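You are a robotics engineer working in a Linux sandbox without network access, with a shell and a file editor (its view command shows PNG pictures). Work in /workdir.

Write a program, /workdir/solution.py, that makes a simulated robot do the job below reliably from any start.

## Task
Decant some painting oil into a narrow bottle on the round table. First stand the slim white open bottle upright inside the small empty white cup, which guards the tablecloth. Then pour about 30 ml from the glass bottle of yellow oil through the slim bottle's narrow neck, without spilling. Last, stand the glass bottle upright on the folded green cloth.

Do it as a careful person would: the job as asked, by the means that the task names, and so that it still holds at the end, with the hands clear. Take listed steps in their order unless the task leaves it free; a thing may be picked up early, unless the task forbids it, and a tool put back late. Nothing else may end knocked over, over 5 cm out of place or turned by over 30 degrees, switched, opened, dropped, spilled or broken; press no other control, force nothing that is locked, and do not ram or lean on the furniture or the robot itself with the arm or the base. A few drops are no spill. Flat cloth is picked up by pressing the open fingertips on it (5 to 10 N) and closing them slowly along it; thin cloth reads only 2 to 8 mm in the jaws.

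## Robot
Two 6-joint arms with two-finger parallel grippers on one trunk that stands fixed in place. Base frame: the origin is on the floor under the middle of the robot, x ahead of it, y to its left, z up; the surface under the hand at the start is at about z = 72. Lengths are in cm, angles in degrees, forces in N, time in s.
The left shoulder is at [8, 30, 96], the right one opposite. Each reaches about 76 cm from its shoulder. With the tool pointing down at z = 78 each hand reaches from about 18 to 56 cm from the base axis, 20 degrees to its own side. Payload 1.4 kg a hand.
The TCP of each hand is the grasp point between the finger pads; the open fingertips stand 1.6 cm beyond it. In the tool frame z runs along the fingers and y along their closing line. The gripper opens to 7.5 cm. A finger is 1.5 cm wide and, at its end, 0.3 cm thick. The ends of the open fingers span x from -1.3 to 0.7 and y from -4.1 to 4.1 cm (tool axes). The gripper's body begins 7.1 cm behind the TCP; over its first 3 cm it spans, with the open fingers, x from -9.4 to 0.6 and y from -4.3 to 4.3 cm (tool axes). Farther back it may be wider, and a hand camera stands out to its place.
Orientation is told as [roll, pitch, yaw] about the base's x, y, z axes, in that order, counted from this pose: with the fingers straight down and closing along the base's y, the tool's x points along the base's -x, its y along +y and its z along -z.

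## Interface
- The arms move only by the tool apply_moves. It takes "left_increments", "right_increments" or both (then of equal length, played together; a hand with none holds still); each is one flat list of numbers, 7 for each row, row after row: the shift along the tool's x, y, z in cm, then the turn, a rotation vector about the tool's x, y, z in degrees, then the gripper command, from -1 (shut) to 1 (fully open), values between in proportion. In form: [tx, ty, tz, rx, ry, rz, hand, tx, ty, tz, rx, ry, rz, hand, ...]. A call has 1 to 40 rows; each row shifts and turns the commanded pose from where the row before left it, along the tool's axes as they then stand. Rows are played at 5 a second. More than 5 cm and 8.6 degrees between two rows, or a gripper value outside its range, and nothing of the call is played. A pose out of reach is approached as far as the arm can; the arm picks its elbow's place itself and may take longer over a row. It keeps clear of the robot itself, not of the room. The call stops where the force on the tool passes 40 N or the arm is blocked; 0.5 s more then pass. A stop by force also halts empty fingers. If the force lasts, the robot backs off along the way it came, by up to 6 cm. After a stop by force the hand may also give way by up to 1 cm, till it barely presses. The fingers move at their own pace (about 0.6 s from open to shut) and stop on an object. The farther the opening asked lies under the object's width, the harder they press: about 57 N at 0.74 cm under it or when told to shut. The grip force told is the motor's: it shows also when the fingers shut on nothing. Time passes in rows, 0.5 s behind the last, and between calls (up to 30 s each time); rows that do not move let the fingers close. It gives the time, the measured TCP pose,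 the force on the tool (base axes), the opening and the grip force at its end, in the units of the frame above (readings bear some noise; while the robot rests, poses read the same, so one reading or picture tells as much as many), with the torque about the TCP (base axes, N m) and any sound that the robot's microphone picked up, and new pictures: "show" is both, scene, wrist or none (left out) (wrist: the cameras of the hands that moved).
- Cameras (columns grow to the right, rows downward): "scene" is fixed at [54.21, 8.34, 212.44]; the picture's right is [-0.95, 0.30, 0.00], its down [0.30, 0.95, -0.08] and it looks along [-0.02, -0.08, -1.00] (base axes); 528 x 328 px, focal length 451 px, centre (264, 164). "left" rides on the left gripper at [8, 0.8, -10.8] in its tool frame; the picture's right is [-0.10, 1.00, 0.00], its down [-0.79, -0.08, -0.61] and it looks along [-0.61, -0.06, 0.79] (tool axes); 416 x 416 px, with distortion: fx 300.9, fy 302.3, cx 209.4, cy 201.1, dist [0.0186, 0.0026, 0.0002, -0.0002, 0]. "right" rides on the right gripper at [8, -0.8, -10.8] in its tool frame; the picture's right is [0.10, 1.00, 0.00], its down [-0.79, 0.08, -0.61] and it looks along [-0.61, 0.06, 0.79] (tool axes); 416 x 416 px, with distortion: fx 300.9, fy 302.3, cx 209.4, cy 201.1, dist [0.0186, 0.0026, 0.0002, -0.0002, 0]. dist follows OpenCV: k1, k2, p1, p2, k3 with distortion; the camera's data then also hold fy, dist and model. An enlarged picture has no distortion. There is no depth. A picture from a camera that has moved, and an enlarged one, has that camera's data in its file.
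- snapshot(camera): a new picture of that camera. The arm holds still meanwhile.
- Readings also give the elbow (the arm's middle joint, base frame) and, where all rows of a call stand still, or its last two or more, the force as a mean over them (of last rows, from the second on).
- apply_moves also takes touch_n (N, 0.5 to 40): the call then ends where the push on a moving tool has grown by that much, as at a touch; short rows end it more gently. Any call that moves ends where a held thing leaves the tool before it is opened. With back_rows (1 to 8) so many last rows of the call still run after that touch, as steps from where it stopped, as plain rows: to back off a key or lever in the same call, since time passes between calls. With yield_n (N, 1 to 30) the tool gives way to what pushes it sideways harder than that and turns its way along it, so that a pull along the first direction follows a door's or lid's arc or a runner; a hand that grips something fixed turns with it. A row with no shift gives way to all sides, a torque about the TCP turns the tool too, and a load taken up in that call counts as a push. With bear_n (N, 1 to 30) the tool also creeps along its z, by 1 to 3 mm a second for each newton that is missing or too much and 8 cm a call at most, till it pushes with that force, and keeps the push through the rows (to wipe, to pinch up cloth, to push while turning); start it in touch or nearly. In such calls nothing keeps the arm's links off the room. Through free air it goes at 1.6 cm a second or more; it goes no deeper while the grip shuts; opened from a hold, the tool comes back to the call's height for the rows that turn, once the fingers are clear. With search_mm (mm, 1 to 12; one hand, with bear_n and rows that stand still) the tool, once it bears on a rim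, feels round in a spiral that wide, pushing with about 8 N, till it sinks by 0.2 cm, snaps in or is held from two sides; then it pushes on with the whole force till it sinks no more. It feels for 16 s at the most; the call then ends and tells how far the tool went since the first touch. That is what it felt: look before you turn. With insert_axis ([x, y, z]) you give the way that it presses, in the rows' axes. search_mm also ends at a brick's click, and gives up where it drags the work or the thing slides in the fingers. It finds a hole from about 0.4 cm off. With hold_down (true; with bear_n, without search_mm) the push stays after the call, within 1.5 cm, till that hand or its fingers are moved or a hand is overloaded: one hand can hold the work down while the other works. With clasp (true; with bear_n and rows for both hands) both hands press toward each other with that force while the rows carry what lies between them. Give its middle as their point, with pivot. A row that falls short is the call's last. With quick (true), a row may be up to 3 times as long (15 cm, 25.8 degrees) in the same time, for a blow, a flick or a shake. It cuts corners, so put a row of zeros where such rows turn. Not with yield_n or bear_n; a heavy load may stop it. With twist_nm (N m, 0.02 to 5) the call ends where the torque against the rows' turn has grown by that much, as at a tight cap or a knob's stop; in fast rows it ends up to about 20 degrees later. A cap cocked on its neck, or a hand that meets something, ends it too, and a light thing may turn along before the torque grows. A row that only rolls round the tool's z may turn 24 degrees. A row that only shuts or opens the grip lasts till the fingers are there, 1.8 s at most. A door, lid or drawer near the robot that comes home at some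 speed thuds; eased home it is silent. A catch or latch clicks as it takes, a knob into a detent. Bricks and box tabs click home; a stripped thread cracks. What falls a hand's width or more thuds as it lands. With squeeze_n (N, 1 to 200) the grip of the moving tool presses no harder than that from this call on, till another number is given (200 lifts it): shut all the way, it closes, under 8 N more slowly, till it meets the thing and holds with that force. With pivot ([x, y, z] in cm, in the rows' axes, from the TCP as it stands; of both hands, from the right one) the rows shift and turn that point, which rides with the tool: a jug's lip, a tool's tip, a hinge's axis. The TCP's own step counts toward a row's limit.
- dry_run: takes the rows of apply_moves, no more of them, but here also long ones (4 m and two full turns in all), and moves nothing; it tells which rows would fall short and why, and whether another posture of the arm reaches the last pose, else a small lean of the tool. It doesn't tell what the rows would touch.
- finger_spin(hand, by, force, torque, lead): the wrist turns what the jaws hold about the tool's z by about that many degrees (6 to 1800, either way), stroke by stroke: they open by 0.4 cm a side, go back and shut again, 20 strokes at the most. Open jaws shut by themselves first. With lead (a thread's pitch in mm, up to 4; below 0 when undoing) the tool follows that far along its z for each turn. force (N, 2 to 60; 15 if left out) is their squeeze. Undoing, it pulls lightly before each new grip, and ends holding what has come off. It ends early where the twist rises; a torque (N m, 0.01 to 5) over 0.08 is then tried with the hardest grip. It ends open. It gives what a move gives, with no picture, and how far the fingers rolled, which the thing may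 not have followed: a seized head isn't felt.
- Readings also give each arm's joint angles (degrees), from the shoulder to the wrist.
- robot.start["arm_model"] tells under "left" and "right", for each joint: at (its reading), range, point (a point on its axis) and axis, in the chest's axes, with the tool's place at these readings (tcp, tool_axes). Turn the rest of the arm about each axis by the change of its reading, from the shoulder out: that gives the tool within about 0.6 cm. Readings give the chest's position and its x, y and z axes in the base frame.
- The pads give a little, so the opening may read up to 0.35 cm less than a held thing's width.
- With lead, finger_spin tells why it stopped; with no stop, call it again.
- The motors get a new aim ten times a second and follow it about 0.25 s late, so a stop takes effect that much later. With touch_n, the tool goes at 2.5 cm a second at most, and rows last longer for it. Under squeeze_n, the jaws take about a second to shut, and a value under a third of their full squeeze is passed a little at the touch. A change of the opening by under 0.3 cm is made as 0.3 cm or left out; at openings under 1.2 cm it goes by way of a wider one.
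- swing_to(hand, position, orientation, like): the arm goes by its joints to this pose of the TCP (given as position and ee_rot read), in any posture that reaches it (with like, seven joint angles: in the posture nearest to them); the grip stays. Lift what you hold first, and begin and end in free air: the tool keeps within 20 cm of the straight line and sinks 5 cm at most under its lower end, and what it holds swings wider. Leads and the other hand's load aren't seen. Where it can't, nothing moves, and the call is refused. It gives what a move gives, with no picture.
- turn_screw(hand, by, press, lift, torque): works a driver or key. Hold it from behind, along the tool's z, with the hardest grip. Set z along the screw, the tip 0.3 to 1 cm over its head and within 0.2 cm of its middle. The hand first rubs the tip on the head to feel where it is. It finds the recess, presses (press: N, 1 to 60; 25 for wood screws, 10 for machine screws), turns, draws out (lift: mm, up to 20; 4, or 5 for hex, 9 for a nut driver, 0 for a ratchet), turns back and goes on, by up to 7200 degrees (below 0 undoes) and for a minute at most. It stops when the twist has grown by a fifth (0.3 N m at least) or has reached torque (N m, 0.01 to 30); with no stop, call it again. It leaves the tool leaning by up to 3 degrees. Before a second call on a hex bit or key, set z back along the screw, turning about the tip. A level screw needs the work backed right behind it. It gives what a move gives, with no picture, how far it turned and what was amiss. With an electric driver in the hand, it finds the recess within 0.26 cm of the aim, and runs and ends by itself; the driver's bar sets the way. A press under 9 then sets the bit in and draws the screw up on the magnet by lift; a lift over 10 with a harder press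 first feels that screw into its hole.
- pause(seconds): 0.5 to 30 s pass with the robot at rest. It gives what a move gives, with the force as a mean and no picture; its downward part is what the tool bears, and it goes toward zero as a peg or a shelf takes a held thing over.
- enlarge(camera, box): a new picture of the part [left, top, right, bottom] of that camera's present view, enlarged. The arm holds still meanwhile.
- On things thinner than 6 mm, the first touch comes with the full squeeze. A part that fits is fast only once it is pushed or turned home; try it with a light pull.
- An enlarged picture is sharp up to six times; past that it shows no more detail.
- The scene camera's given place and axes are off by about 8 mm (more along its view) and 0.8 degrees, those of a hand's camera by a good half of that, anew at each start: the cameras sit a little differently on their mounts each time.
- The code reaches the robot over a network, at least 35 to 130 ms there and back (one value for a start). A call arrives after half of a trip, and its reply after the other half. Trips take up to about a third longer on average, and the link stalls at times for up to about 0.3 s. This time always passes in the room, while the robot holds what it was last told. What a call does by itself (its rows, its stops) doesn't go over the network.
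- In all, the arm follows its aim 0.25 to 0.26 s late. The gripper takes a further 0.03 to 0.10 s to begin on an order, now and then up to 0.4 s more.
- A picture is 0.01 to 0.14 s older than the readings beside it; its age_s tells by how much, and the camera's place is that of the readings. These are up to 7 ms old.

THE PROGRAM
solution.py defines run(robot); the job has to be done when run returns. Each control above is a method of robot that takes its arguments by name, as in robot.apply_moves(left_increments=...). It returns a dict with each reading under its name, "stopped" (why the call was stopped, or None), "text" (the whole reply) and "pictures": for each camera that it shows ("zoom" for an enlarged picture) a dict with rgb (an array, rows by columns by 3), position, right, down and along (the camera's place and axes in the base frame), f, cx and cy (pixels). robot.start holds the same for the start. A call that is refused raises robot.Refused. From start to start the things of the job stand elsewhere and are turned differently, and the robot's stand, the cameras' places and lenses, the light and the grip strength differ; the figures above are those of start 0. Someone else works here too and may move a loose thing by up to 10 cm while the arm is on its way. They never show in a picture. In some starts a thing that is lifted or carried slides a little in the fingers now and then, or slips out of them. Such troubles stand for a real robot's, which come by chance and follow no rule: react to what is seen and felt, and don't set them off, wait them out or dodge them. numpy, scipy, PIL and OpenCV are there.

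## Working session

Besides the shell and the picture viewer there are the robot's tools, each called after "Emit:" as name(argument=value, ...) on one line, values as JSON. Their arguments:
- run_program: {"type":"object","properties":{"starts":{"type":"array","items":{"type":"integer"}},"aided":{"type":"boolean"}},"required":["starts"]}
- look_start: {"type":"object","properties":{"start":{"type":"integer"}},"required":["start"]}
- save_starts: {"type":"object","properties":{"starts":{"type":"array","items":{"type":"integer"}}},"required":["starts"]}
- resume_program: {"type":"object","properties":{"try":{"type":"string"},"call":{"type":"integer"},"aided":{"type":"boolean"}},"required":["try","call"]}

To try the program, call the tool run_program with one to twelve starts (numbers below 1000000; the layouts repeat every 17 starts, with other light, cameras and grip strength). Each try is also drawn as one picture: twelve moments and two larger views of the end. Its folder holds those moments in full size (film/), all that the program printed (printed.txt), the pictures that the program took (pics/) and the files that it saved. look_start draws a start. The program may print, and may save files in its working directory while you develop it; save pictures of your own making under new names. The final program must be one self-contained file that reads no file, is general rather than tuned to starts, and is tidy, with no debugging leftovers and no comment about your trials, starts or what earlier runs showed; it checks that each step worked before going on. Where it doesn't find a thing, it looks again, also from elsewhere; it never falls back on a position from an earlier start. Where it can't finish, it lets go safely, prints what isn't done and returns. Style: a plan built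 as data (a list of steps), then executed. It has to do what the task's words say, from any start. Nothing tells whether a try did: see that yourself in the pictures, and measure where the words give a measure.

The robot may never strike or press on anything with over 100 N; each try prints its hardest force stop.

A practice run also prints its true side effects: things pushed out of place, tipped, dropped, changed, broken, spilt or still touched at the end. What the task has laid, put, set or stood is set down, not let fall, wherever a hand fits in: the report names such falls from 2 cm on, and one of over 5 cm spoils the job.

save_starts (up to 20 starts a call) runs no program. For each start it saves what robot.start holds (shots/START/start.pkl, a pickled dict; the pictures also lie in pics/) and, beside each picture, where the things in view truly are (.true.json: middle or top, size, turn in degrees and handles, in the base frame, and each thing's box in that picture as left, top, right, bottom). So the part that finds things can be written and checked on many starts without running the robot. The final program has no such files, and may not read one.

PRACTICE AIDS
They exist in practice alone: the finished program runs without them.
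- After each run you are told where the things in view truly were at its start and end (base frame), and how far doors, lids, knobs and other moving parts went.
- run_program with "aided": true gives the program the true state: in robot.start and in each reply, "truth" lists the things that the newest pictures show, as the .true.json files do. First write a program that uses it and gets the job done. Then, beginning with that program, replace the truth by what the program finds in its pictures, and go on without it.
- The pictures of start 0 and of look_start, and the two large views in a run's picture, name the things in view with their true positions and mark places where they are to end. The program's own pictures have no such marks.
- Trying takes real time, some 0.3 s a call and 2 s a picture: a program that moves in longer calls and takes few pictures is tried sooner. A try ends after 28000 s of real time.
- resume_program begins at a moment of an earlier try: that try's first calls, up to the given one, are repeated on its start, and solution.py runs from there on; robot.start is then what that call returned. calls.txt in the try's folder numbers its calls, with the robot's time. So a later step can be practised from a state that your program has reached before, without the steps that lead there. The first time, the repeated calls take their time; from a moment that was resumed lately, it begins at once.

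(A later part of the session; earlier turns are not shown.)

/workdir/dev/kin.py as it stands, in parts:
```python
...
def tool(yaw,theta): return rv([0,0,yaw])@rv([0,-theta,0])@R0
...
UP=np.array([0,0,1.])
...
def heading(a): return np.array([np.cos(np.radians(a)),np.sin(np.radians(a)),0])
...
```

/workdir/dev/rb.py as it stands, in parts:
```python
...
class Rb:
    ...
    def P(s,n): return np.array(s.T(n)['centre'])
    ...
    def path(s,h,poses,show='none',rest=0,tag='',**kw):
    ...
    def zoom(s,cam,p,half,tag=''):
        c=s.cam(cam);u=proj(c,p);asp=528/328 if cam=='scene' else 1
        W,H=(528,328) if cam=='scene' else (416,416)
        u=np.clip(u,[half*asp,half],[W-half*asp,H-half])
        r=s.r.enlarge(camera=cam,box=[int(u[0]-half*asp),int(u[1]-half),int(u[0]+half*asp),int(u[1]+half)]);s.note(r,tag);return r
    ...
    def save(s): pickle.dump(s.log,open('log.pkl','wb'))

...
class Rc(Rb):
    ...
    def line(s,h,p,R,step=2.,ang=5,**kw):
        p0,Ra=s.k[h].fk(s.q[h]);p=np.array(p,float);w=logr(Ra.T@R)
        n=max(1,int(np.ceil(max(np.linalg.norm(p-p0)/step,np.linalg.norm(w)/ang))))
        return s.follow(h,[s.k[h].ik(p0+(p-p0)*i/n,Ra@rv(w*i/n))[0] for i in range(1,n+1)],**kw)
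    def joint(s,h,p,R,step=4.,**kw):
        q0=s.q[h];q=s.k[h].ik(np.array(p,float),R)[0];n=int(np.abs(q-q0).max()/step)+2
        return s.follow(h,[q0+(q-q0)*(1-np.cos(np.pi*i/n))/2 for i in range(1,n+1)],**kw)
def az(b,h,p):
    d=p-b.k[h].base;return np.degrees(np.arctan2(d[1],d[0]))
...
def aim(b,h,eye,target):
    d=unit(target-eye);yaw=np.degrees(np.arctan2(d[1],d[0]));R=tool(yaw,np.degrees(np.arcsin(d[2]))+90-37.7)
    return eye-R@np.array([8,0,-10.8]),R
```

View /workdir/dev/m.png

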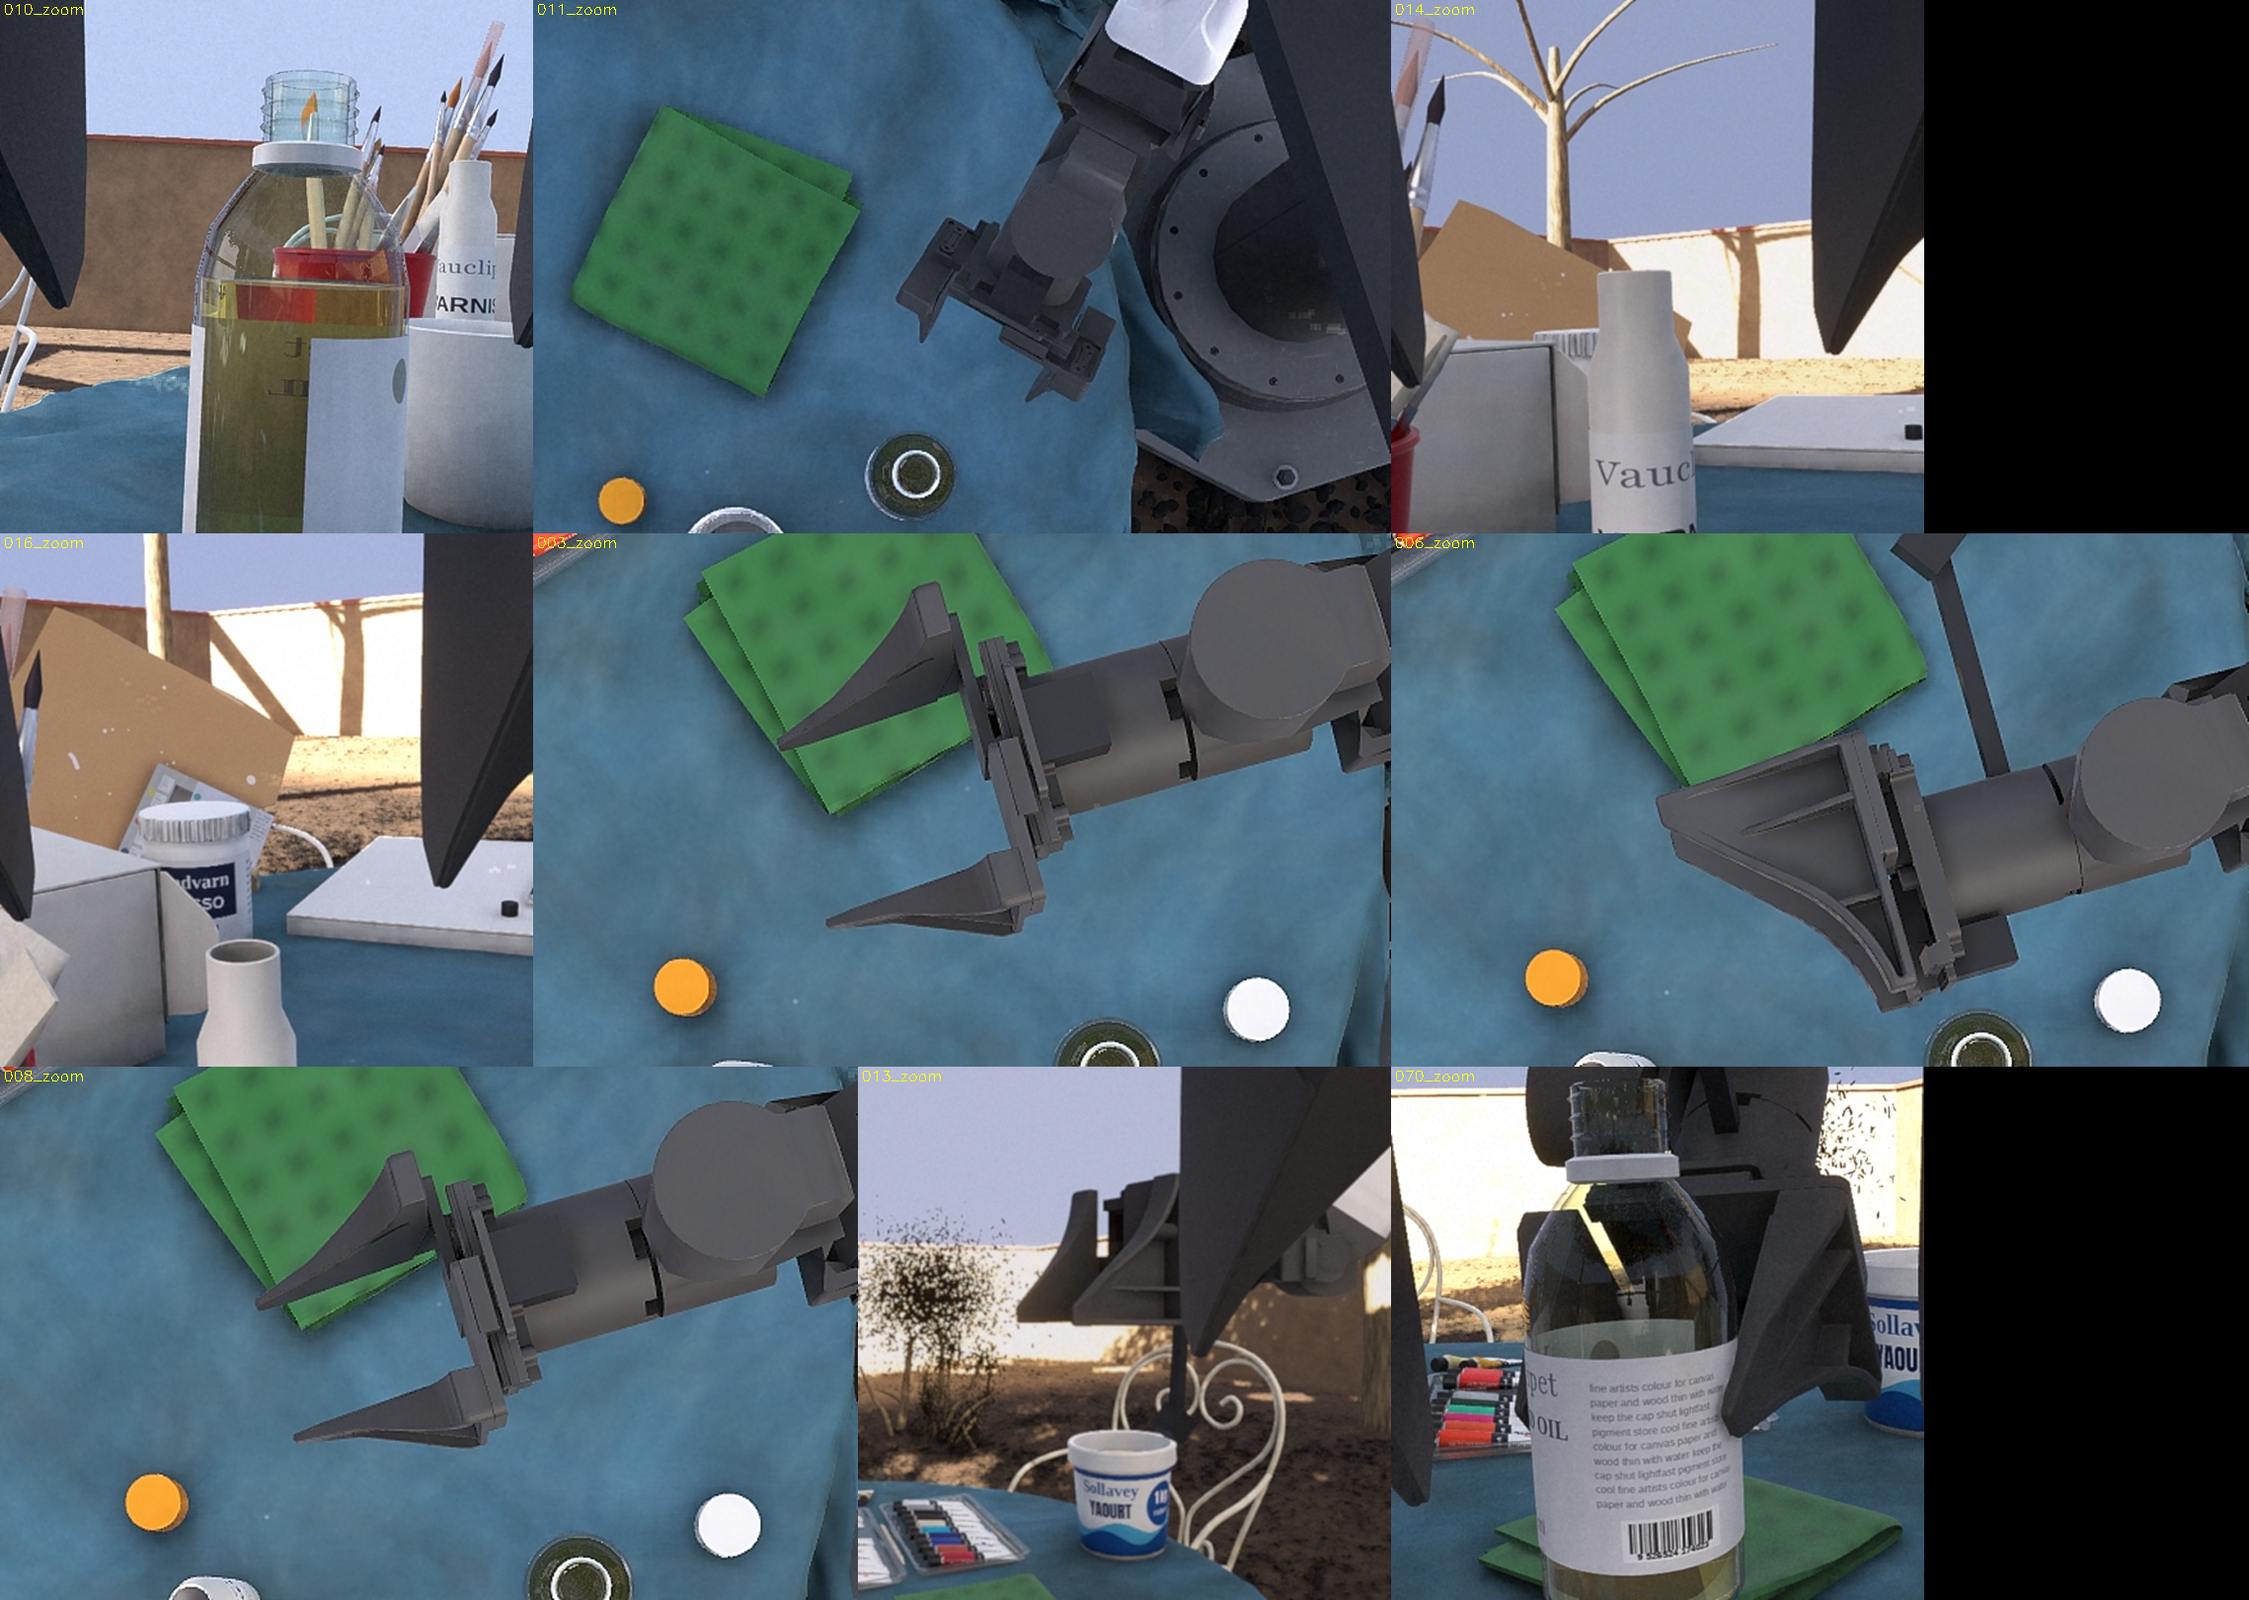

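```bash
cd /workdir/dev; cat > e5.py <<'E'
from rb import *
def run(robot):
    b=Rc(robot)
    try: main(b)
    finally: b.save()
def main(b):
    oil,slim,cup=[b.P(n) for n in('linseed','empty var','mixing')]
    h='right';c=np.array([*oil[:2],79.5]);a=az(b,h,c)
    el=np.radians(22)
    b.line(h,[36,-28,96],tool(10,20))
    p,R=aim(b,h,c-27*(np.cos(el)*heading(a)-np.sin(el)*UP),c+4*UP)
    b.joint(h,p,R);b.zoom(h,c,100)
    if robot.start['pictures']['scene']['f']>450.5 and robot.start['pictures']['scene']['f']<451.5:
        p,R=aim(b,h,c-27*heading(a)+4*UP,c+7*UP);b.line(h,p,R);b.zoom(h,c,100);b.zoom(h,c+4.5*UP,45);b.zoom(h,c-5*UP,45)
        h='left';c=np.array([*slim[:2],79.5]);a=az(b,h,c)
        b.line(h,[42,28,98],tool(-5,30))
        p,R=aim(b,h,c-27*heading(a)+10*UP,c+5*UP);b.joint(h,p,R);b.zoom(h,c,100);b.zoom(h,c+5.5*UP,36)
        c=np.array([*cup[:2],76]);a=az(b,h,c)
        p,R=aim(b,h,c-22*heading(a)+12*UP,c+5*UP);b.joint(h,p,R);b.zoom(h,c,75)
        p,R=aim(b,h,c-10*heading(a)+24*UP,c+4*heading(a));b.joint(h,p,R);b.zoom(h,c,75)
E
cat > ../solution.py <<'E'
import sys
sys.path.insert(0,'/workdir/dev')
from e5 import run
E
```

```text
(no output)
```

Emit:
run_program(starts=[0,1,2,3,4,5,6,7,8,9,17,18], aided=true)

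```text
start 0: the program crashed; ended at 5 s after 3 calls; force stops 0; side effects: none; picture: runs/011_start0/film.png
truly, at the start (base frame, cm): empty varnish bottle middle [68.7, 18.0, 79.5], turned -38.0 degrees; mixing cup top [59.4, 11.3, 72.4], turned -166.0 degrees; linseed oil bottle middle [46.6, 9.3, 79.1], turned 124.0 degrees; folded cleaning cloth middle [54.2, -10.3, 73.0], turned -43.0 degrees; water tub middle [50.3, -41.3, 78.2], turned -153.0 degrees; mixing cup middle [59.4, 11.3, 75.5], turned -166.0 degrees; paint tube middle [65.2, -30.9, 72.7], turned 130.0 degrees; paint tube middle [66.8, -32.6, 72.7], turned 130.0 degrees; white bottle cap middle [33.9, 1.4, 73.1], turned -135.0 degrees; tube cap middle [68.8, -27.8, 73.1], turned 130.0 degrees; paint tube middle [68.4, -34.3, 72.7], turned 130.0 degrees; narrow white paintbrush middle [72.8, 28.8, 79.2], turned -157.0 degrees; tube cap middle [70.4, -29.6, 73.1], turned 130.0 degrees; paint tube middle [69.7, -36.3, 72.7], turned 130.0 degrees; tube cap middle [72.0, -31.3, 73.1], turned 130.0 degrees; red brush pot middle [73.8, 30.3, 77.0], turned -135.0 degrees
truly, at the end (base frame, cm): empty varnish bottle middle [68.7, 18.0, 79.5], turned -38.0 degrees; mixing cup top [59.4, 11.3, 72.4], turned -166.0 degrees; linseed oil bottle middle [46.6, 9.3, 79.1], turned 124.0 degrees; folded cleaning cloth middle [54.2, -10.3, 73.0], turned -43.0 degrees; mixing cup middle [59.4, 11.3, 75.5], turned -166.0 degrees; orange bottle cap middle [65.8, 4.9, 73.2], turned -135.0 degrees; narrow white paintbrush middle [72.8, 28.8, 79.2], turned -157.0 degrees; red brush pot middle [73.8, 30.3, 77.0], turned -135.0 degrees; wide white paintbrush middle [75.8, 28.8, 79.3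], turned -138.0 degrees; wide orange flat paintbrush middle [76.0, 35.8, 83.9], turned -107.0 degrees; small dark flat paintbrush middle [77.1, 33.7, 81.7], turned -114.0 degrees; black round paintbrush middle [77.6, 26.1, 84.4], turned -153.0 degrees; dark flat paintbrush middle [77.5, 34.5, 83.5], turned -115.0 degrees; fine round paintbrush middle [77.9, 27.2, 83.2], turned -130.0 degrees; medium flat paintbrush middle [77.8, 32.6, 82.1], turned -99.0 degrees; brown round paintbrush middle [78.3, 27.6, 82.8], turned -130.0 degrees
1  r t 1.6 err [ 0.12 -0.03  0.15] q [  3.  -2. 111.  51.   2.  -6.] dq [ 0.1 -0.3  0.1 -0.4 -0.3  0. ] op 7.5
2  r t 4.9 err [-0.1  -0.15 -0.45] q [ 44.  21. 114.   7.  -0.   0.] dq [ 0.   0.5  0.2 -0.1 -0.2  0.1] op 7.5
Traceback (most recent call last):
  File "/workdir/dev/e5.py", line 4, in run
    try: main(b)
         ~~~~^^^
  File "/workdir/dev/e5.py", line 13, in main
    if robot.start['pictures']['scene']['f']>450.5 and robot.start['pictures']['scene']['f']<451.5:
       ^^^^^
NameError: name 'robot' is not defined

start 1: the program crashed; ended at 5 s after 3 calls; force stops 0; side effects: none; picture: runs/011_start1/film.png
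truly, at the start (base frame, cm): empty varnish bottle middle [61.9, 24.3, 79.5], turned 75.0 degrees; mixing cup top [56.1, 16.1, 72.4], turned 48.0 degrees; linseed oil bottle middle [40.6, -0.8, 79.1], turned -131.0 degrees; folded cleaning cloth middle [53.7, -14.2, 73.0], turned -89.0 degrees; water tub middle [50.3, -41.3, 78.2], turned -153.0 degrees; mixing cup middle [56.1, 16.1, 75.5], turned 48.0 degrees; paint tube middle [65.2, -30.9, 72.7], turned 130.0 degrees; paint tube middle [66.8, -32.6, 72.7], turned 130.0 degrees; tube cap middle [68.8, -27.8, 73.1], turned 130.0 degrees; white bottle cap middle [33.9, 1.4, 73.1], turned -135.0 degrees; paint tube middle [68.4, -34.3, 72.7], turned 130.0 degrees; narrow white paintbrush middle [72.8, 28.8, 79.2], turned -157.0 degrees; tube cap middle [70.4, -29.6, 73.1], turned 130.0 degrees; paint tube middle [69.7, -36.3, 72.7], turned 130.0 degrees; tube cap middle [72.0, -31.3, 73.1], turned 130.0 degrees; red brush pot middle [73.8, 30.3, 77.0], turned -135.0 degrees
truly, at the end (base frame, cm): empty varnish bottle middle [61.9, 24.3, 79.5], turned 75.0 degrees; mixing cup top [56.1, 16.1, 72.4], turned 48.0 degrees; linseed oil bottle middle [40.6, -0.8, 79.1], turned -131.0 degrees; folded cleaning cloth middle [53.7, -14.2, 73.0], turned -89.0 degrees; white bottle cap middle [33.9, 1.4, 73.1], turned -135.0 degrees; mixing cup middle [56.1, 16.1, 75.5], turned 48.0 degrees; narrow white paintbrush middle [72.8, 28.8, 79.2], turned -157.0 degrees; red brush pot middle [73.8, 30.3, 77.0], turned -135.0 degrees; wide white paintbrush middle [75.8, 28.8, 79.3], turned -138.0 degrees; wide orange flat paintbrush middle [76.0, 35.8, 83.9], turned -107.0 degrees; water tub middle [50.3, -41.3, 78.2],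 turned -153.0 degrees; black round paintbrush middle [77.6, 26.1, 84.4], turned -153.0 degrees; small dark flat paintbrush middle [77.1, 33.7, 81.7], turned -114.0 degrees; dark flat paintbrush middle [77.5, 34.5, 83.5], turned -115.0 degrees; fine round paintbrush middle [77.9, 27.2, 83.2], turned -130.0 degrees; medium flat paintbrush middle [77.8, 32.6, 82.1], turned -99.0 degrees
1  r t 1.6 err [0.15 0.21 0.12] q [  3.  -2. 111.  51.   2.  -6.] dq [ 0.3 -0.  -0.2 -0.2 -0.   0.5] op 7.51
2  r t 5.0 err [-0.12 -0.2  -0.32] q [ 40.  -2. 141.   2.   0.  -0.] dq [-0.   0.5 -0.1  0.6 -0.2  0. ] op 7.51
Traceback (most recent call last):
  File "/workdir/dev/e5.py", line 4, in run
    try: main(b)
         ~~~~^^^
  File "/workdir/dev/e5.py", line 13, in main
    if robot.start['pictures']['scene']['f']>450.5 and robot.start['pictures']['scene']['f']<451.5:
       ^^^^^
NameError: name 'robot' is not defined

start 2: the program crashed; ended at 5 s after 3 calls; force stops 0; side effects: none; picture: runs/011_start2/film.png
truly, at the start (base frame, cm): empty varnish bottle middle [65.5, 11.4, 79.5], turned -148.0 degrees; mixing cup top [55.9, 3.5, 72.4], turned -154.0 degrees; linseed oil bottle middle [45.0, -7.1, 79.1], turned 20.0 degrees; folded cleaning cloth middle [60.5, -17.3, 73.0], turned 85.0 degrees; water tub middle [50.3, -48.4, 78.2], turned -153.0 degrees; white bottle cap middle [33.9, -5.7, 73.1], turned -135.0 degrees; paint tube middle [65.2, -37.9, 72.7], turned 130.0 degrees; paint tube middle [66.8, -39.7, 72.7], turned 130.0 degrees; tube cap middle [68.8, -34.9, 73.1], turned 130.0 degrees; mixing cup middle [55.9, 3.5, 75.5], turned -154.0 degrees; paint tube middle [68.4, -41.4, 72.7], turned 130.0 degrees; narrow white paintbrush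 middle [72.8, 21.7, 79.2], turned -157.0 degrees; tube cap middle [70.4, -36.7, 73.1], turned 130.0 degrees; wide orange flat paintbrush middle [76.0, 28.8, 83.9], turned -107.0 degrees; red brush pot middle [73.8, 23.2, 77.0], turned -135.0 degrees; paint tube middle [69.7, -43.4, 72.7], turned 130.0 degrees
truly, at the end (base frame, cm): empty varnish bottle middle [65.5, 11.4, 79.5], turned -148.0 degrees; mixing cup top [55.9, 3.5, 72.4], turned -154.0 degrees; linseed oil bottle middle [45.0, -7.1, 79.1], turned 20.0 degrees; folded cleaning cloth middle [60.5, -17.3, 73.0], turned 85.0 degrees; white bottle cap middle [33.9, -5.7, 73.1], turned -135.0 degrees; mixing cup middle [55.9, 3.5, 75.5], turned -154.0 degrees; narrow white paintbrush middle [72.8, 21.7, 79.2], turned -157.0 degrees; orange bottle cap middle [65.8, -2.1, 73.2], turned -135.0 degrees; wide orange flat paintbrush middle [76.0, 28.8, 83.9], turned -107.0 degrees; red brush pot middle [73.8, 23.2, 77.0], turned -135.0 degrees; small dark flat paintbrush middle [77.1, 26.6, 81.7], turned -114.0 degrees; wide white paintbrush middle [75.8, 21.8, 79.3], turned -138.0 degrees; dark flat paintbrush middle [77.5, 27.4, 83.5], turned -115.0 degrees; medium flat paintbrush middle [77.8, 25.5, 82.1], turned -99.0 degrees; black round paintbrush middle [77.6, 19.1, 84.4], turned -153.0 degrees; fine round paintbrush middle [77.9, 20.2, 83.2], turned -130.0 degrees
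1  r t 1.6 err [ 0.06 -0.02  0.12] q [  3.  -2. 111.  51.   2.  -6.] dq [ 0.  -0.5  0.4 -0.5 -0.1 -0.2] op 7.5
2  r t 5.0 err [-0.09 -0.   -0.4 ] q [ 30.  -2. 141.   2.  -0.   0.] dq [ 0.1  0.9 -0.1  0.1  0.   0.1] op 7.5
Traceback (most recent call last):
  File "/workdir/dev/e5.py", line 4, in run
    try: main(b)
         ~~~~^^^
  File "/workdir/dev/e5.py", line 13, in main
    if robot.start['pictures']['scene']['f']>450.5 and robot.start['pictures']['scene']['f']<451.5:
       ^^^^^
NameError: name 'robot' is not defined

start 3: the program crashed; ended at 5 s after 3 calls; force stops 0; side effects: none; picture: runs/011_start3/film.png
truly, at the start (base frame, cm): empty varnish bottle middle [70.9, 10.9, 79.5], turned -58.0 degrees; mixing cup top [58.3, 5.4, 72.4], turned -126.0 degrees; linseed oil bottle middle [63.1, -6.2, 79.1], turned -171.0 degrees; folded cleaning cloth middle [50.9, -23.2, 73.0], turned -27.0 degrees; water tub middle [57.4, -48.4, 78.2], turned -153.0 degrees; white bottle cap middle [41.0, -5.7, 73.1], turned -135.0 degrees; mixing cup middle [58.3, 5.4, 75.5], turned -126.0 degrees; paint tube middle [72.3, -37.9, 72.7], turned 130.0 degrees; paint tube middle [73.9, -39.7, 72.7], turned 130.0 degrees; tube cap middle [75.9, -34.9, 73.1], turned 130.0 degrees; paint tube middle [75.4, -41.4, 72.7], turned 130.0 degrees; tube cap middle [77.5, -36.7, 73.1], turned 130.0 degrees; narrow white paintbrush middle [79.8, 21.7, 79.2], turned -157.0 degrees; paint tube middle [76.8, -43.4, 72.7], turned 130.0 degrees; tube cap middle [79.0, -38.4, 73.1], turned 130.0 degrees; red brush pot middle [80.9, 23.2, 77.0], turned -135.0 degrees
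truly, at the end (base frame, cm): empty varnish bottle middle [70.9, 10.9, 79.5], turned -58.0 degrees; mixing cup top [58.3, 5.4, 72.4], turned -126.0 degrees; linseed oil bottle middle [63.1, -6.2, 79.1], turned -171.0 degrees; folded cleaning cloth middle [50.9, -23.2, 73.0], turned -27.0 degrees; white bottle cap middle [41.0, -5.7, 73.1], turned -135.0 degrees; mixing cup middle [58.3, 5.4, 75.5], turned -126.0 degrees; orange bottle cap middle [72.8, -2.1, 73.2], turned -135.0 degrees; paint tube middle [72.3, -37.9, 72.7], turned 130.0 degrees; paint tube middle [82.9, -28.3, 72.7], turned 131.0 degrees; water tub middle [57.4, -48.4, 78.2], turned -153.0 degrees; paint tube middle [73.9, -39.7, 72.7], turned 130.0 degrees; tube cap middle [86.5, -25.2, 73.1], turned 131.0 degrees; paint tube middle [84.3, -30.2, 72.7], turned 131.0 degrees; paint tube middle [75.4, -41.4, 72.7], turned 130.0 degrees; dark putty eraser middle [86.6, 7.8, 72.9]; narrow white paintbrush middle [79.8, 21.7, 79.2], turned -157.0 degrees
1  r t 1.6 err [0.02 0.05 0.13] q [  3.  -2. 111.  51.   2.  -6.] dq [ 0.1 -0.3  0.1 -0.2 -0.1  0.2] op 7.52
2  r t 4.4 err [0.01 0.13 0.  ] q [23. 31. 99. 12.  0. -0.] dq [ 0.2  0.2 -0.3  0.2 -0.2  0.2] op 7.52
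Traceback (most recent call last):
  File "/workdir/dev/e5.py", line 4, in run
    try: main(b)
         ~~~~^^^
  File "/workdir/dev/e5.py", line 13, in main
    if robot.start['pictures']['scene']['f']>450.5 and robot.start['pictures']['scene']['f']<451.5:
       ^^^^^
NameError: name 'robot' is not defined

start 4: the program crashed; ended at 5 s after 3 calls; force stops 0; side effects: none; picture: runs/011_start4/film.png
truly, at the start (base frame, cm): empty varnish bottle middle [72.7, 11.5, 79.5], turned 6.0 degrees; mixing cup top [64.6, 1.1, 72.4], turned 15.0 degrees; linseed oil bottle middle [43.8, -13.4, 79.1], turned 117.0 degrees; folded cleaning cloth middle [60.4, -20.9, 73.0], turned -155.0 degrees; water tub middle [57.4, -48.4, 78.2], turned -153.0 degrees; white bottle cap middle [41.0, -5.7, 73.1], turned -135.0 degrees; paint tube middle [72.3, -37.9, 72.7], turned 130.0 degrees; paint tube middle [73.9, -39.7, 72.7], turned 130.0 degrees; tube cap middle [75.9, -34.9, 73.1], turned 130.0 degrees; mixing cup middle [64.6, 1.1, 75.5], turned 15.0 degrees; paint tube middle [75.4, -41.4, 72.7], turned 130.0 degrees; narrow white paintbrush middle [79.8, 21.7, 79.2], turned -157.0 degrees; paint tube middle [76.8, -43.4, 72.7], turned 130.0 degrees; red brush pot middle [80.9, 23.2, 77.0], turned -135.0 degrees; wide orange flat paintbrush middle [83.1, 28.8, 83.9], turned -107.0 degrees; paint tube middle [78.5, -45.0, 72.7], turned 130.0 degrees
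truly, at the end (base frame, cm): empty varnish bottle middle [72.7, 11.5, 79.5], turned 6.0 degrees; mixing cup top [64.6, 1.1, 72.4], turned 15.0 degrees; linseed oil bottle middle [43.8, -13.4, 79.1], turned 117.0 degrees; folded cleaning cloth middle [60.4, -20.9, 73.0], turned -155.0 degrees; white bottle cap middle [41.0, -5.7, 73.1], turned -135.0 degrees; mixing cup middle [64.6, 1.1, 75.5], turned 15.0 degrees; water tub middle [57.4, -48.4, 78.2], turned -153.0 degrees; narrow white paintbrush middle [79.8, 21.7, 79.2], turned -157.0 degrees; red brush pot middle [80.9, 23.2, 77.0], turned -135.0 degrees; wide orange flat paintbrush middle [83.1, 28.8, 83.9], turned -107.0 degrees
1  r t 1.6 err [-0.    0.12 -0.  ] q [  4.  -2. 111.  51.   2.  -6.] dq [ 0.3 -0.6  0.7 -0.8 -0.2  0.3] op 7.49
2  r t 4.8 err [0.15 0.08 0.17] q [ 24. -11. 149.   3.  -0.   0.] dq [ 0.  -0.3  0.2 -0.6  0.   0.1] op 7.49
Traceback (most recent call last):
  File "/workdir/dev/e5.py", line 4, in run
    try: main(b)
         ~~~~^^^
  File "/workdir/dev/e5.py", line 13, in main
    if robot.start['pictures']['scene']['f']>450.5 and robot.start['pictures']['scene']['f']<451.5:
       ^^^^^
NameError: name 'robot' is not defined

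start 5: the program crashed; ended at 5 s after 3 calls; force stops 0; side effects: none; picture: runs/011_start5/film.png
truly, at the start (base frame, cm): empty varnish bottle middle [68.7, 16.2, 79.5], turned 4.0 degrees; mixing cup top [62.7, 7.6, 72.4], turned 86.0 degrees; linseed oil bottle middle [61.2, -7.3, 79.1], turned -4.0 degrees; folded cleaning cloth middle [47.7, -21.3, 73.0], turned 141.0 degrees; water tub middle [57.4, -48.4, 78.2], turned -153.0 degrees; white bottle cap middle [41.0, -5.7, 73.1], turned -135.0 degrees; mixing cup middle [62.7, 7.6, 75.5], turned 86.0 degrees; paint tube middle [72.3, -37.9, 72.7], turned 130.0 degrees; paint tube middle [73.9, -39.7, 72.7], turned 130.0 degrees; tube cap middle [75.9, -34.9, 73.1], turned 130.0 degrees; paint tube middle [75.4, -41.4, 72.7], turned 130.0 degrees; tube cap middle [77.5, -36.7, 73.1], turned 130.0 degrees; narrow white paintbrush middle [79.8, 21.7, 79.2], turned -157.0 degrees; paint tube middle [76.8, -43.4, 72.7], turned 130.0 degrees; red brush pot middle [80.9, 23.2, 77.0], turned -135.0 degrees; wide orange flat paintbrush middle [83.1, 28.8, 83.9], turned -107.0 degrees
truly, at the end (base frame, cm): empty varnish bottle middle [68.7, 16.2, 79.5], turned 4.0 degrees; mixing cup top [62.7, 7.6, 72.4], turned 86.0 degrees; linseed oil bottle middle [61.2, -7.3, 79.1], turned -4.0 degrees; folded cleaning cloth middle [47.7, -21.3, 73.0], turned 141.0 degrees; white bottle cap middle [41.0, -5.7, 73.1], turned -135.0 degrees; mixing cup middle [62.7, 7.6, 75.5], turned 86.0 degrees; orange bottle cap middle [72.8, -2.1, 73.2], turned -135.0 degrees; paint tube middle [72.3, -37.9, 72.7], turned 130.0 degrees; water tub middle [57.4, -48.4, 78.2], turned -153.0 degrees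; paint tube middle [73.9, -39.7, 72.7], turned 130.0 degrees; paint tube middle [82.9, -28.3, 72.7], turned 131.0 degrees; tube cap middle [86.5, -25.2, 73.1], turned 131.0 degrees; paint tube middle [75.4, -41.4, 72.7], turned 130.0 degrees; paint tube middle [84.3, -30.2, 72.7], turned 131.0 degrees; narrow white paintbrush middle [79.8, 21.7, 79.2], turned -157.0 degrees; tube cap middle [87.9, -27.1, 73.1], turned 131.0 degrees
1  r t 1.6 err [-0.02 -0.08  0.08] q [  3.  -2. 111.  51.   2.  -6.] dq [-0.1 -0.6  0.5 -0.5  0.1 -0.2] op 7.5
2  r t 4.7 err [0.05 0.01 0.1 ] q [ 22.  27. 105.   9.   0.  -0.] dq [-0.1 -0.2  0.2 -0.3  0.2  0.1] op 7.5
Traceback (most recent call last):
  File "/workdir/dev/e5.py", line 4, in run
    try: main(b)
         ~~~~^^^
  File "/workdir/dev/e5.py", line 13, in main
    if robot.start['pictures']['scene']['f']>450.5 and robot.start['pictures']['scene']['f']<451.5:
       ^^^^^
NameError: name 'robot' is not defined

start 6: the program crashed; ended at 5 s after 3 calls; force stops 0; side effects: none; picture: runs/011_start6/film.png
truly, at the start (base frame, cm): empty varnish bottle middle [67.2, 12.4, 79.5], turned -19.0 degrees; mixing cup top [58.0, 6.6, 72.4], turned -45.0 degrees; linseed oil bottle middle [47.0, 4.5, 79.1], turned -176.0 degrees; folded cleaning cloth middle [57.9, -15.9, 73.0], turned -137.0 degrees; water tub middle [53.9, -44.8, 78.2], turned -153.0 degrees; white bottle cap middle [37.5, -2.1, 73.1], turned -135.0 degrees; mixing cup middle [58.0, 6.6, 75.5], turned -45.0 degrees; paint tube middle [68.8, -34.4, 72.7], turned 130.0 degrees; paint tube middle [70.3, -36.1, 72.7], turned 130.0 degrees; tube cap middle [72.4, -31.4, 73.1], turned 130.0 degrees; paint tube middle [71.9, -37.9, 72.7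], turned 130.0 degrees; tube cap middle [73.9, -33.1, 73.1], turned 130.0 degrees; paint tube middle [73.2, -39.8, 72.7], turned 130.0 degrees; tube cap middle [75.5, -34.9, 73.1], turned 130.0 degrees; red brush pot middle [77.3, 26.7, 77.0], turned -135.0 degrees; paint tube middle [75.0, -41.4, 72.7], turned 130.0 degrees
truly, at the end (base frame, cm): empty varnish bottle middle [67.2, 12.4, 79.5], turned -19.0 degrees; mixing cup top [58.0, 6.6, 72.4], turned -45.0 degrees; linseed oil bottle middle [47.0, 4.5, 79.1], turned -176.0 degrees; folded cleaning cloth middle [57.9, -15.9, 73.0], turned -137.0 degrees; white bottle cap middle [37.5, -2.1, 73.1], turned -135.0 degrees; mixing cup middle [58.0, 6.6, 75.5], turned -45.0 degrees; orange bottle cap middle [69.3, 1.4, 73.2], turned -135.0 degrees; narrow white paintbrush middle [76.3, 25.2, 79.2], turned -157.0 degrees; red brush pot middle [77.3, 26.7, 77.0], turned -135.0 degrees; wide orange flat paintbrush middle [79.6, 32.3, 83.9], turned -107.0 degrees; wide white paintbrush middle [79.3, 25.3, 79.3], turned -138.0 degrees; small dark flat paintbrush middle [80.6, 30.1, 81.7], turned -114.0 degrees; dark flat paintbrush middle [81.1, 30.9, 83.5], turned -115.0 degrees; medium flat paintbrush middle [81.3, 29.1, 82.1], turned -99.0 degrees; black round paintbrush middle [81.2, 22.6, 84.4], turned -153.0 degrees; fine round paintbrush middle [81.4, 23.7, 83.2], turned -130.0 degrees
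1  r t 1.6 err [ 0.17 -0.02  0.13] q [  4.  -2. 111.  51.   2.  -6.] dq [ 0.1 -0.4  0.2 -0.7 -0.3 -0.1] op 7.49
2  r t 4.8 err [-0.05 -0.09 -0.31] q [ 40.  15. 122.   4.  -0.   0.] dq [-0.1  0.4  0.1 -0.1  0.2  0.1] op 7.49
Traceback (most recent call last):
  File "/workdir/dev/e5.py", line 4, in run
    try: main(b)
         ~~~~^^^
  File "/workdir/dev/e5.py", line 13, in main
    if robot.start['pictures']['scene']['f']>450.5 and robot.start['pictures']['scene']['f']<451.5:
       ^^^^^
NameError: name 'robot' is not defined

start 7: the program crashed; ended at 5 s after 3 calls; force stops 0; side effects: none; picture: runs/011_start7/film.png
truly, at the start (base frame, cm): empty varnish bottle middle [71.0, 14.0, 79.5], turned 169.0 degrees; mixing cup top [62.6, 9.1, 72.4], turned 121.0 degrees; linseed oil bottle middle [47.7, 4.0, 79.1], turned -103.0 degrees; folded cleaning cloth middle [45.8, -22.3, 73.0], turned -114.0 degrees; water tub middle [53.9, -44.8, 78.2], turned -153.0 degrees; white bottle cap middle [37.5, -2.1, 73.1], turned -135.0 degrees; paint tube middle [68.8, -34.4, 72.7], turned 130.0 degrees; mixing cup middle [62.6, 9.1, 75.5], turned 121.0 degrees; paint tube middle [70.3, -36.1, 72.7], turned 130.0 degrees; tube cap middle [72.4, -31.4, 73.1], turned 130.0 degrees; paint tube middle [71.9, -37.9, 72.7], turned 130.0 degrees; narrow white paintbrush middle [76.3, 25.2, 79.2], turned -157.0 degrees; paint tube middle [73.2, -39.8, 72.7], turned 130.0 degrees; red brush pot middle [77.3, 26.7, 77.0], turned -135.0 degrees; wide orange flat paintbrush middle [79.6, 32.3, 83.9], turned -107.0 degrees; paint tube middle [75.0, -41.4, 72.7], turned 130.0 degrees
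truly, at the end (base frame, cm): empty varnish bottle middle [71.0, 14.0, 79.5], turned 169.0 degrees; mixing cup top [62.6, 9.1, 72.4], turned 121.0 degrees; linseed oil bottle middle [47.7, 4.0, 79.1], turned -103.0 degrees; folded cleaning cloth middle [45.8, -22.3, 73.0], turned -114.0 degrees; white bottle cap middle [37.5, -2.1, 73.1], turned -135.0 degrees; mixing cup middle [62.6, 9.1, 75.5], turned 121.0 degrees; orange bottle cap middle [69.3, 1.4, 73.2], turned -135.0 degrees; narrow white paintbrush middle [76.3, 25.2, 79.2], turned -157.0 degrees; red brush pot middle [77.3, 26.7, 77.0], turned -135.0 degrees; wide orange flat paintbrush middle [79.6, 32.3, 83.9], turned -107.0 degrees; wide white paintbrush middle [79.3, 25.3, 79.3], turned -138.0 degrees; small dark flat paintbrush middle [80.6, 30.1, 81.7], turned -114.0 degrees; dark flat paintbrush middle [81.1, 30.9, 83.5], turned -115.0 degrees; medium flat paintbrush middle [81.3, 29.1, 82.1], turned -99.0 degrees; black round paintbrush middle [81.2, 22.6, 84.4], turned -153.0 degrees; fine round paintbrush middle [81.4, 23.7, 83.2], turned -130.0 degrees
1  r t 1.6 err [ 0.04 -0.03  0.08] q [  3.  -2. 111.  51.   2.  -6.] dq [-0.1 -0.3  0.2 -0.3  0.1 -0.1] op 7.5
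2  r t 4.9 err [-0.24 -0.04 -0.25] q [ 39.  15. 121.   5.   0.  -0.] dq [ 0.2  0.1  0.2  0.1 -0.2  0.2] op 7.5
Traceback (most recent call last):
  File "/workdir/dev/e5.py", line 4, in run
    try: main(b)
         ~~~~^^^
  File "/workdir/dev/e5.py", line 13, in main
    if robot.start['pictures']['scene']['f']>450.5 and robot.start['pictures']['scene']['f']<451.5:
       ^^^^^
NameError: name 'robot' is not defined

start 8: the program crashed; ended at 5 s after 3 calls; force stops 0; side effects: none; picture: runs/011_start8/film.png
truly, at the start (base frame, cm): empty varnish bottle middle [69.3, 7.9, 79.5], turned 149.0 degrees; mixing cup top [58.1, 9.7, 72.4], turned 16.0 degrees; linseed oil bottle middle [51.1, 1.5, 79.1], turned 145.0 degrees; folded cleaning cloth middle [48.6, -22.4, 73.0], turned -66.0 degrees; water tub middle [53.9, -44.8, 78.2], turned -153.0 degrees; mixing cup middle [58.1, 9.7, 75.5], turned 16.0 degrees; white bottle cap middle [37.5, -2.1, 73.1], turned -135.0 degrees; paint tube middle [68.8, -34.4, 72.7], turned 130.0 degrees; paint tube middle [70.3, -36.1, 72.7], turned 130.0 degrees; tube cap middle [72.4, -31.4, 73.1], turned 130.0 degrees; paint tube middle [71.9, -37.9, 72.7], turned 130.0 degrees; tube cap middle [73.9, -33.1, 73.1], turned 130.0 degrees; narrow white paintbrush middle [76.3, 25.2, 79.2], turned -157.0 degrees; paint tube middle [73.2, -39.8, 72.7], turned 130.0 degrees; tube cap middle [75.5, -34.9, 73.1], turned 130.0 degrees; red brush pot middle [77.3, 26.7, 77.0], turned -135.0 degrees
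truly, at the end (base frame, cm): empty varnish bottle middle [69.3, 7.9, 79.5], turned 149.0 degrees; mixing cup top [58.1, 9.7, 72.4], turned 16.0 degrees; linseed oil bottle middle [51.1, 1.5, 79.1], turned 145.0 degrees; folded cleaning cloth middle [48.6, -22.4, 73.0], turned -66.0 degrees; white bottle cap middle [37.5, -2.1, 73.1], turned -135.0 degrees; mixing cup middle [58.1, 9.7, 75.5], turned 16.0 degrees; orange bottle cap middle [69.3, 1.4, 73.2], turned -135.0 degrees; narrow white paintbrush middle [76.3, 25.2, 79.2], turned -157.0 degrees; red brush pot middle [77.3, 26.7, 77.0], turned -135.0 degrees; wide orange flat paintbrush middle [79.6, 32.3, 83.9], turned -107.0 degrees; wide white paintbrush middle [79.3, 25.3, 79.3], turned -138.0 degrees; small dark flat paintbrush middle [80.6, 30.1, 81.7], turned -114.0 degrees; water tub middle [53.9, -44.8, 78.2], turned -153.0 degrees; paint tube middle [68.8, -34.4, 72.7], turned 130.0 degrees; dark flat paintbrush middle [81.1, 30.9, 83.5], turned -115.0 degrees; black round paintbrush middle [81.2, 22.6, 84.4], turned -153.0 degrees
1  r t 1.6 err [ 0.09 -0.03  0.05] q [  3.  -2. 111.  51.   2.  -6.] dq [-0.  -0.2  0.1 -0.4 -0.  -0. ] op 7.51
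2  r t 4.9 err [-0.16 -0.07 -0.34] q [ 35.  18. 118.   5.  -0.   0.] dq [ 0.1  0.3  0.4 -0.2 -0.2  0. ] op 7.51
Traceback (most recent call last):
  File "/workdir/dev/e5.py", line 4, in run
    try: main(b)
         ~~~~^^^
  File "/workdir/dev/e5.py", line 13, in main
    if robot.start['pictures']['scene']['f']>450.5 and robot.start['pictures']['scene']['f']<451.5:
       ^^^^^
NameError: name 'robot' is not defined

start 9: the program crashed; ended at 5 s after 3 calls; force stops 0; side effects: none; picture: runs/011_start9/film.png
truly, at the start (base frame, cm): empty varnish bottle middle [56.9, 4.6, 79.5], turned -118.0 degrees; mixing cup top [66.8, 6.7, 72.4], turned -153.0 degrees; linseed oil bottle middle [58.5, -5.9, 79.1], turned -107.0 degrees; folded cleaning cloth middle [62.6, -26.0, 73.0], turned 180.0 degrees; white bottle cap middle [37.5, -9.2, 73.1], turned -135.0 degrees; water tub middle [53.9, -51.9, 78.2], turned -153.0 degrees; paint tube middle [68.8, -41.5, 72.7], turned 130.0 degrees; tube cap middle [72.4, -38.4, 73.1], turned 130.0 degrees; paint tube middle [70.3, -43.2, 72.7], turned 130.0 degrees; mixing cup middle [66.8, 6.7, 75.5], turned -153.0 degrees; tube cap middle [73.9, -40.2, 73.1], turned 130.0 degrees; paint tube middle [71.9, -45.0, 72.7], turned 130.0 degrees; narrow white paintbrush middle [76.3, 18.2, 79.2], turned -157.0 degrees; wide orange flat paintbrush middle [79.6, 25.2, 83.9], turned -107.0 degrees; tube cap middle [75.5, -41.9, 73.1], turned 130.0 degrees; red brush pot middle [77.3, 19.7, 77.0], turned -135.0 degrees
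truly, at the end (base frame, cm): empty varnish bottle middle [56.9, 4.6, 79.5], turned -118.0 degrees; mixing cup top [66.8, 6.7, 72.4], turned -153.0 degrees; linseed oil bottle middle [58.5, -5.9, 79.1], turned -107.0 degrees; folded cleaning cloth middle [62.6, -26.0, 73.0], turned 180.0 degrees; orange bottle cap middle [69.3, -5.7, 73.2], turned -135.0 degrees; mixing cup middle [66.8, 6.7, 75.5], turned -153.0 degrees; tube cap middle [72.4, -38.4, 73.1], turned 130.0 degrees; paint tube middle [68.8, -41.5, 72.7], turned 130.0 degrees; narrow white paintbrush middle [76.3, 18.2, 79.2], turned -157.0 degrees; paint tube middle [79.4, -31.8, 72.7], turned 131.0 degrees; wide orange flat paintbrush middle [79.6, 25.2, 83.9], turned -107.0 degrees; dark putty eraser middle [83.1, 4.2, 72.9]; red brush pot middle [77.3, 19.7, 77.0], turned -135.0 degrees; tube cap middle [73.9, -40.2, 73.1], turned 130.0 degrees; tube cap middle [82.9, -28.7, 73.1], turned 131.0 degrees; paint tube middle [70.3, -43.2, 72.7], turned 130.0 degrees
1  r t 1.6 err [-0.05  0.04  0.11] q [  3.  -2. 111.  51.   2.  -6.] dq [ 0.2 -0.6  0.4 -0.3 -0.2  0.1] op 7.49
2  r t 4.7 err [0.16 0.06 0.01] q [ 25.  23. 111.   8.   0.  -0.] dq [ 0.   0.3 -0.5  0.1 -0.1 -0. ] op 7.49
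Traceback (most recent call last):
  File "/workdir/dev/e5.py", line 4, in run
    try: main(b)
         ~~~~^^^
  File "/workdir/dev/e5.py", line 13, in main
    if robot.start['pictures']['scene']['f']>450.5 and robot.start['pictures']['scene']['f']<451.5:
       ^^^^^
NameError: name 'robot' is not defined

start 17: the program crashed; ended at 5 s after 3 calls; force stops 0; side effects: none; picture: runs/011_start17/film.png
truly, at the start (base frame, cm): empty varnish bottle middle [68.7, 18.0, 79.5], turned -38.0 degrees; mixing cup top [59.4, 11.3, 72.4], turned -166.0 degrees; linseed oil bottle middle [46.6, 9.3, 79.1], turned 124.0 degrees; folded cleaning cloth middle [54.2, -10.3, 73.0], turned -43.0 degrees; water tub middle [50.3, -41.3, 78.2], turned -153.0 degrees; mixing cup middle [59.4, 11.3, 75.5], turned -166.0 degrees; paint tube middle [65.2, -30.9, 72.7], turned 130.0 degrees; paint tube middle [66.8, -32.6, 72.7], turned 130.0 degrees; white bottle cap middle [33.9, 1.4, 73.1], turned -135.0 degrees; tube cap middle [68.8, -27.8, 73.1], turned 130.0 degrees; paint tube middle [68.4, -34.3, 72.7], turned 130.0 degrees; narrow white paintbrush middle [72.8, 28.8, 79.2], turned -157.0 degrees; tube cap middle [70.4, -29.6, 73.1], turned 130.0 degrees; paint tube middle [69.7, -36.3, 72.7], turned 130.0 degrees; tube cap middle [72.0, -31.3, 73.1], turned 130.0 degrees; red brush pot middle [73.8, 30.3, 77.0], turned -135.0 degrees
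truly, at the end (base frame, cm): empty varnish bottle middle [68.7, 18.0, 79.5], turned -38.0 degrees; mixing cup top [59.4, 11.3, 72.4], turned -166.0 degrees; linseed oil bottle middle [46.6, 9.3, 79.1], turned 124.0 degrees; folded cleaning cloth middle [54.2, -10.3, 73.0], turned -43.0 degrees; white bottle cap middle [33.9, 1.4, 73.1], turned -135.0 degrees; mixing cup middle [59.4, 11.3, 75.5], turned -166.0 degrees; orange bottle cap middle [65.8, 4.9, 73.2], turned -135.0 degrees; narrow white paintbrush middle [72.8, 28.8, 79.2], turned -157.0 degrees; red brush pot middle [73.8, 30.3, 77.0], turned -135.0 degrees; wide white paintbrush middle [75.8, 28.8, 79.3], turned -138.0 degrees; wide orange flat paintbrush middle [76.0, 35.8, 83.9], turned -107.0 degrees; small dark flat paintbrush middle [77.1, 33.7, 81.7], turned -114.0 degrees; black round paintbrush middle [77.6, 26.1, 84.4], turned -153.0 degrees; dark flat paintbrush middle [77.5, 34.5, 83.5], turned -115.0 degrees; fine round paintbrush middle [77.9, 27.2, 83.2], turned -130.0 degrees; medium flat paintbrush middle [77.8, 32.6, 82.1], turned -99.0 degrees
1  r t 1.6 err [ 0.02 -0.   -0.06] q [  3.  -2. 111.  51.   2.  -6.] dq [-0.  -0.1  0.3 -0.4  0.1 -0.1] op 7.51
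2  r t 4.8 err [-0.15 -0.12 -0.36] q [ 44.  21. 114.   7.  -0.   0.] dq [ 0.1  0.3  0.2  0.1 -0.1  0. ] op 7.51
Traceback (most recent call last):
  File "/workdir/dev/e5.py", line 4, in run
    try: main(b)
         ~~~~^^^
  File "/workdir/dev/e5.py", line 13, in main
    if robot.start['pictures']['scene']['f']>450.5 and robot.start['pictures']['scene']['f']<451.5:
       ^^^^^
NameError: name 'robot' is not defined

start 18: the program crashed; ended at 6 s after 3 calls; force stops 0; side effects: none; picture: runs/011_start18/film.png
truly, at the start (base frame, cm): empty varnish bottle middle [61.9, 24.3, 79.5], turned 75.0 degrees; mixing cup top [56.1, 16.1, 72.4], turned 48.0 degrees; linseed oil bottle middle [40.6, -0.8, 79.1], turned -131.0 degrees; folded cleaning cloth middle [53.7, -14.2, 73.0], turned -89.0 degrees; water tub middle [50.3, -41.3, 78.2], turned -153.0 degrees; mixing cup middle [56.1, 16.1, 75.5], turned 48.0 degrees; paint tube middle [65.2, -30.9, 72.7], turned 130.0 degrees; paint tube middle [66.8, -32.6, 72.7], turned 130.0 degrees; white bottle cap middle [33.9, 1.4, 73.1], turned -135.0 degrees; tube cap middle [68.8, -27.8, 73.1], turned 130.0 degrees; paint tube middle [68.4, -34.3, 72.7], turned 130.0 degrees; narrow white paintbrush middle [72.8, 28.8, 79.2], turned -157.0 degrees; tube cap middle [70.4, -29.6, 73.1], turned 130.0 degrees; paint tube middle [69.7, -36.3, 72.7], turned 130.0 degrees; red brush pot middle [73.8, 30.3, 77.0], turned -135.0 degrees; paint tube middle [71.5, -37.9, 72.7], turned 130.0 degrees
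truly, at the end (base frame, cm): empty varnish bottle middle [61.9, 24.3, 79.5], turned 75.0 degrees; mixing cup top [56.1, 16.1, 72.4], turned 48.0 degrees; linseed oil bottle middle [40.6, -0.8, 79.1], turned -131.0 degrees; folded cleaning cloth middle [53.7, -14.2, 73.0], turned -89.0 degrees; white bottle cap middle [33.9, 1.4, 73.1], turned -135.0 degrees; mixing cup middle [56.1, 16.1, 75.5], turned 48.0 degrees; narrow white paintbrush middle [72.8, 28.8, 79.2], turned -157.0 degrees; red brush pot middle [73.8, 30.3, 77.0], turned -135.0 degrees; wide white paintbrush middle [75.8, 28.8, 79.3], turned -138.0 degrees; water tub middle [50.3, -41.3, 78.2], turned -153.0 degrees; wide orange flat paintbrush middle [76.0, 35.8, 83.9], turned -107.0 degrees; black round paintbrush middle [77.6, 26.1, 84.4], turned -153.0 degrees; small dark flat paintbrush middle [77.1, 33.7, 81.7], turned -114.0 degrees; dark flat paintbrush middle [77.5, 34.5, 83.5], turned -115.0 degrees; fine round paintbrush middle [77.9, 27.2, 83.2], turned -130.0 degrees; medium flat paintbrush middle [77.8, 32.6, 82.1], turned -99.0 degrees
1  r t 1.8 err [-0.17  0.14  0.09] q [  3.  -2. 111.  51.   2.  -6.] dq [ 0.3 -0.7  0.6 -0.2 -0.1  0.3] op 7.49
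2  r t 5.2 err [-0.06 -0.21 -0.28] q [ 40.  -2. 141.   2.   0.  -0.] dq [-0.1  0.3  0.1  0.1 -0.1 -0.1] op 7.49
Traceback (most recent call last):
  File "/workdir/dev/e5.py", line 4, in run
    try: main(b)
         ~~~~^^^
  File "/workdir/dev/e5.py", line 13, in main
    if robot.start['pictures']['scene']['f']>450.5 and robot.start['pictures']['scene']['f']<451.5:
       ^^^^^
NameError: name 'robot' is not defined
```

```bash
ls /workdir/runs
```

```text
002_start0
003_start15
004_start10
005_start15
006_start14
007_start14
008_start15
009_start15
010_start15
011_start0
011_start1
011_start17
011_start18
011_start2
011_start3
011_start4
011_start5
011_start6
011_start7
011_start8
011_start9
```

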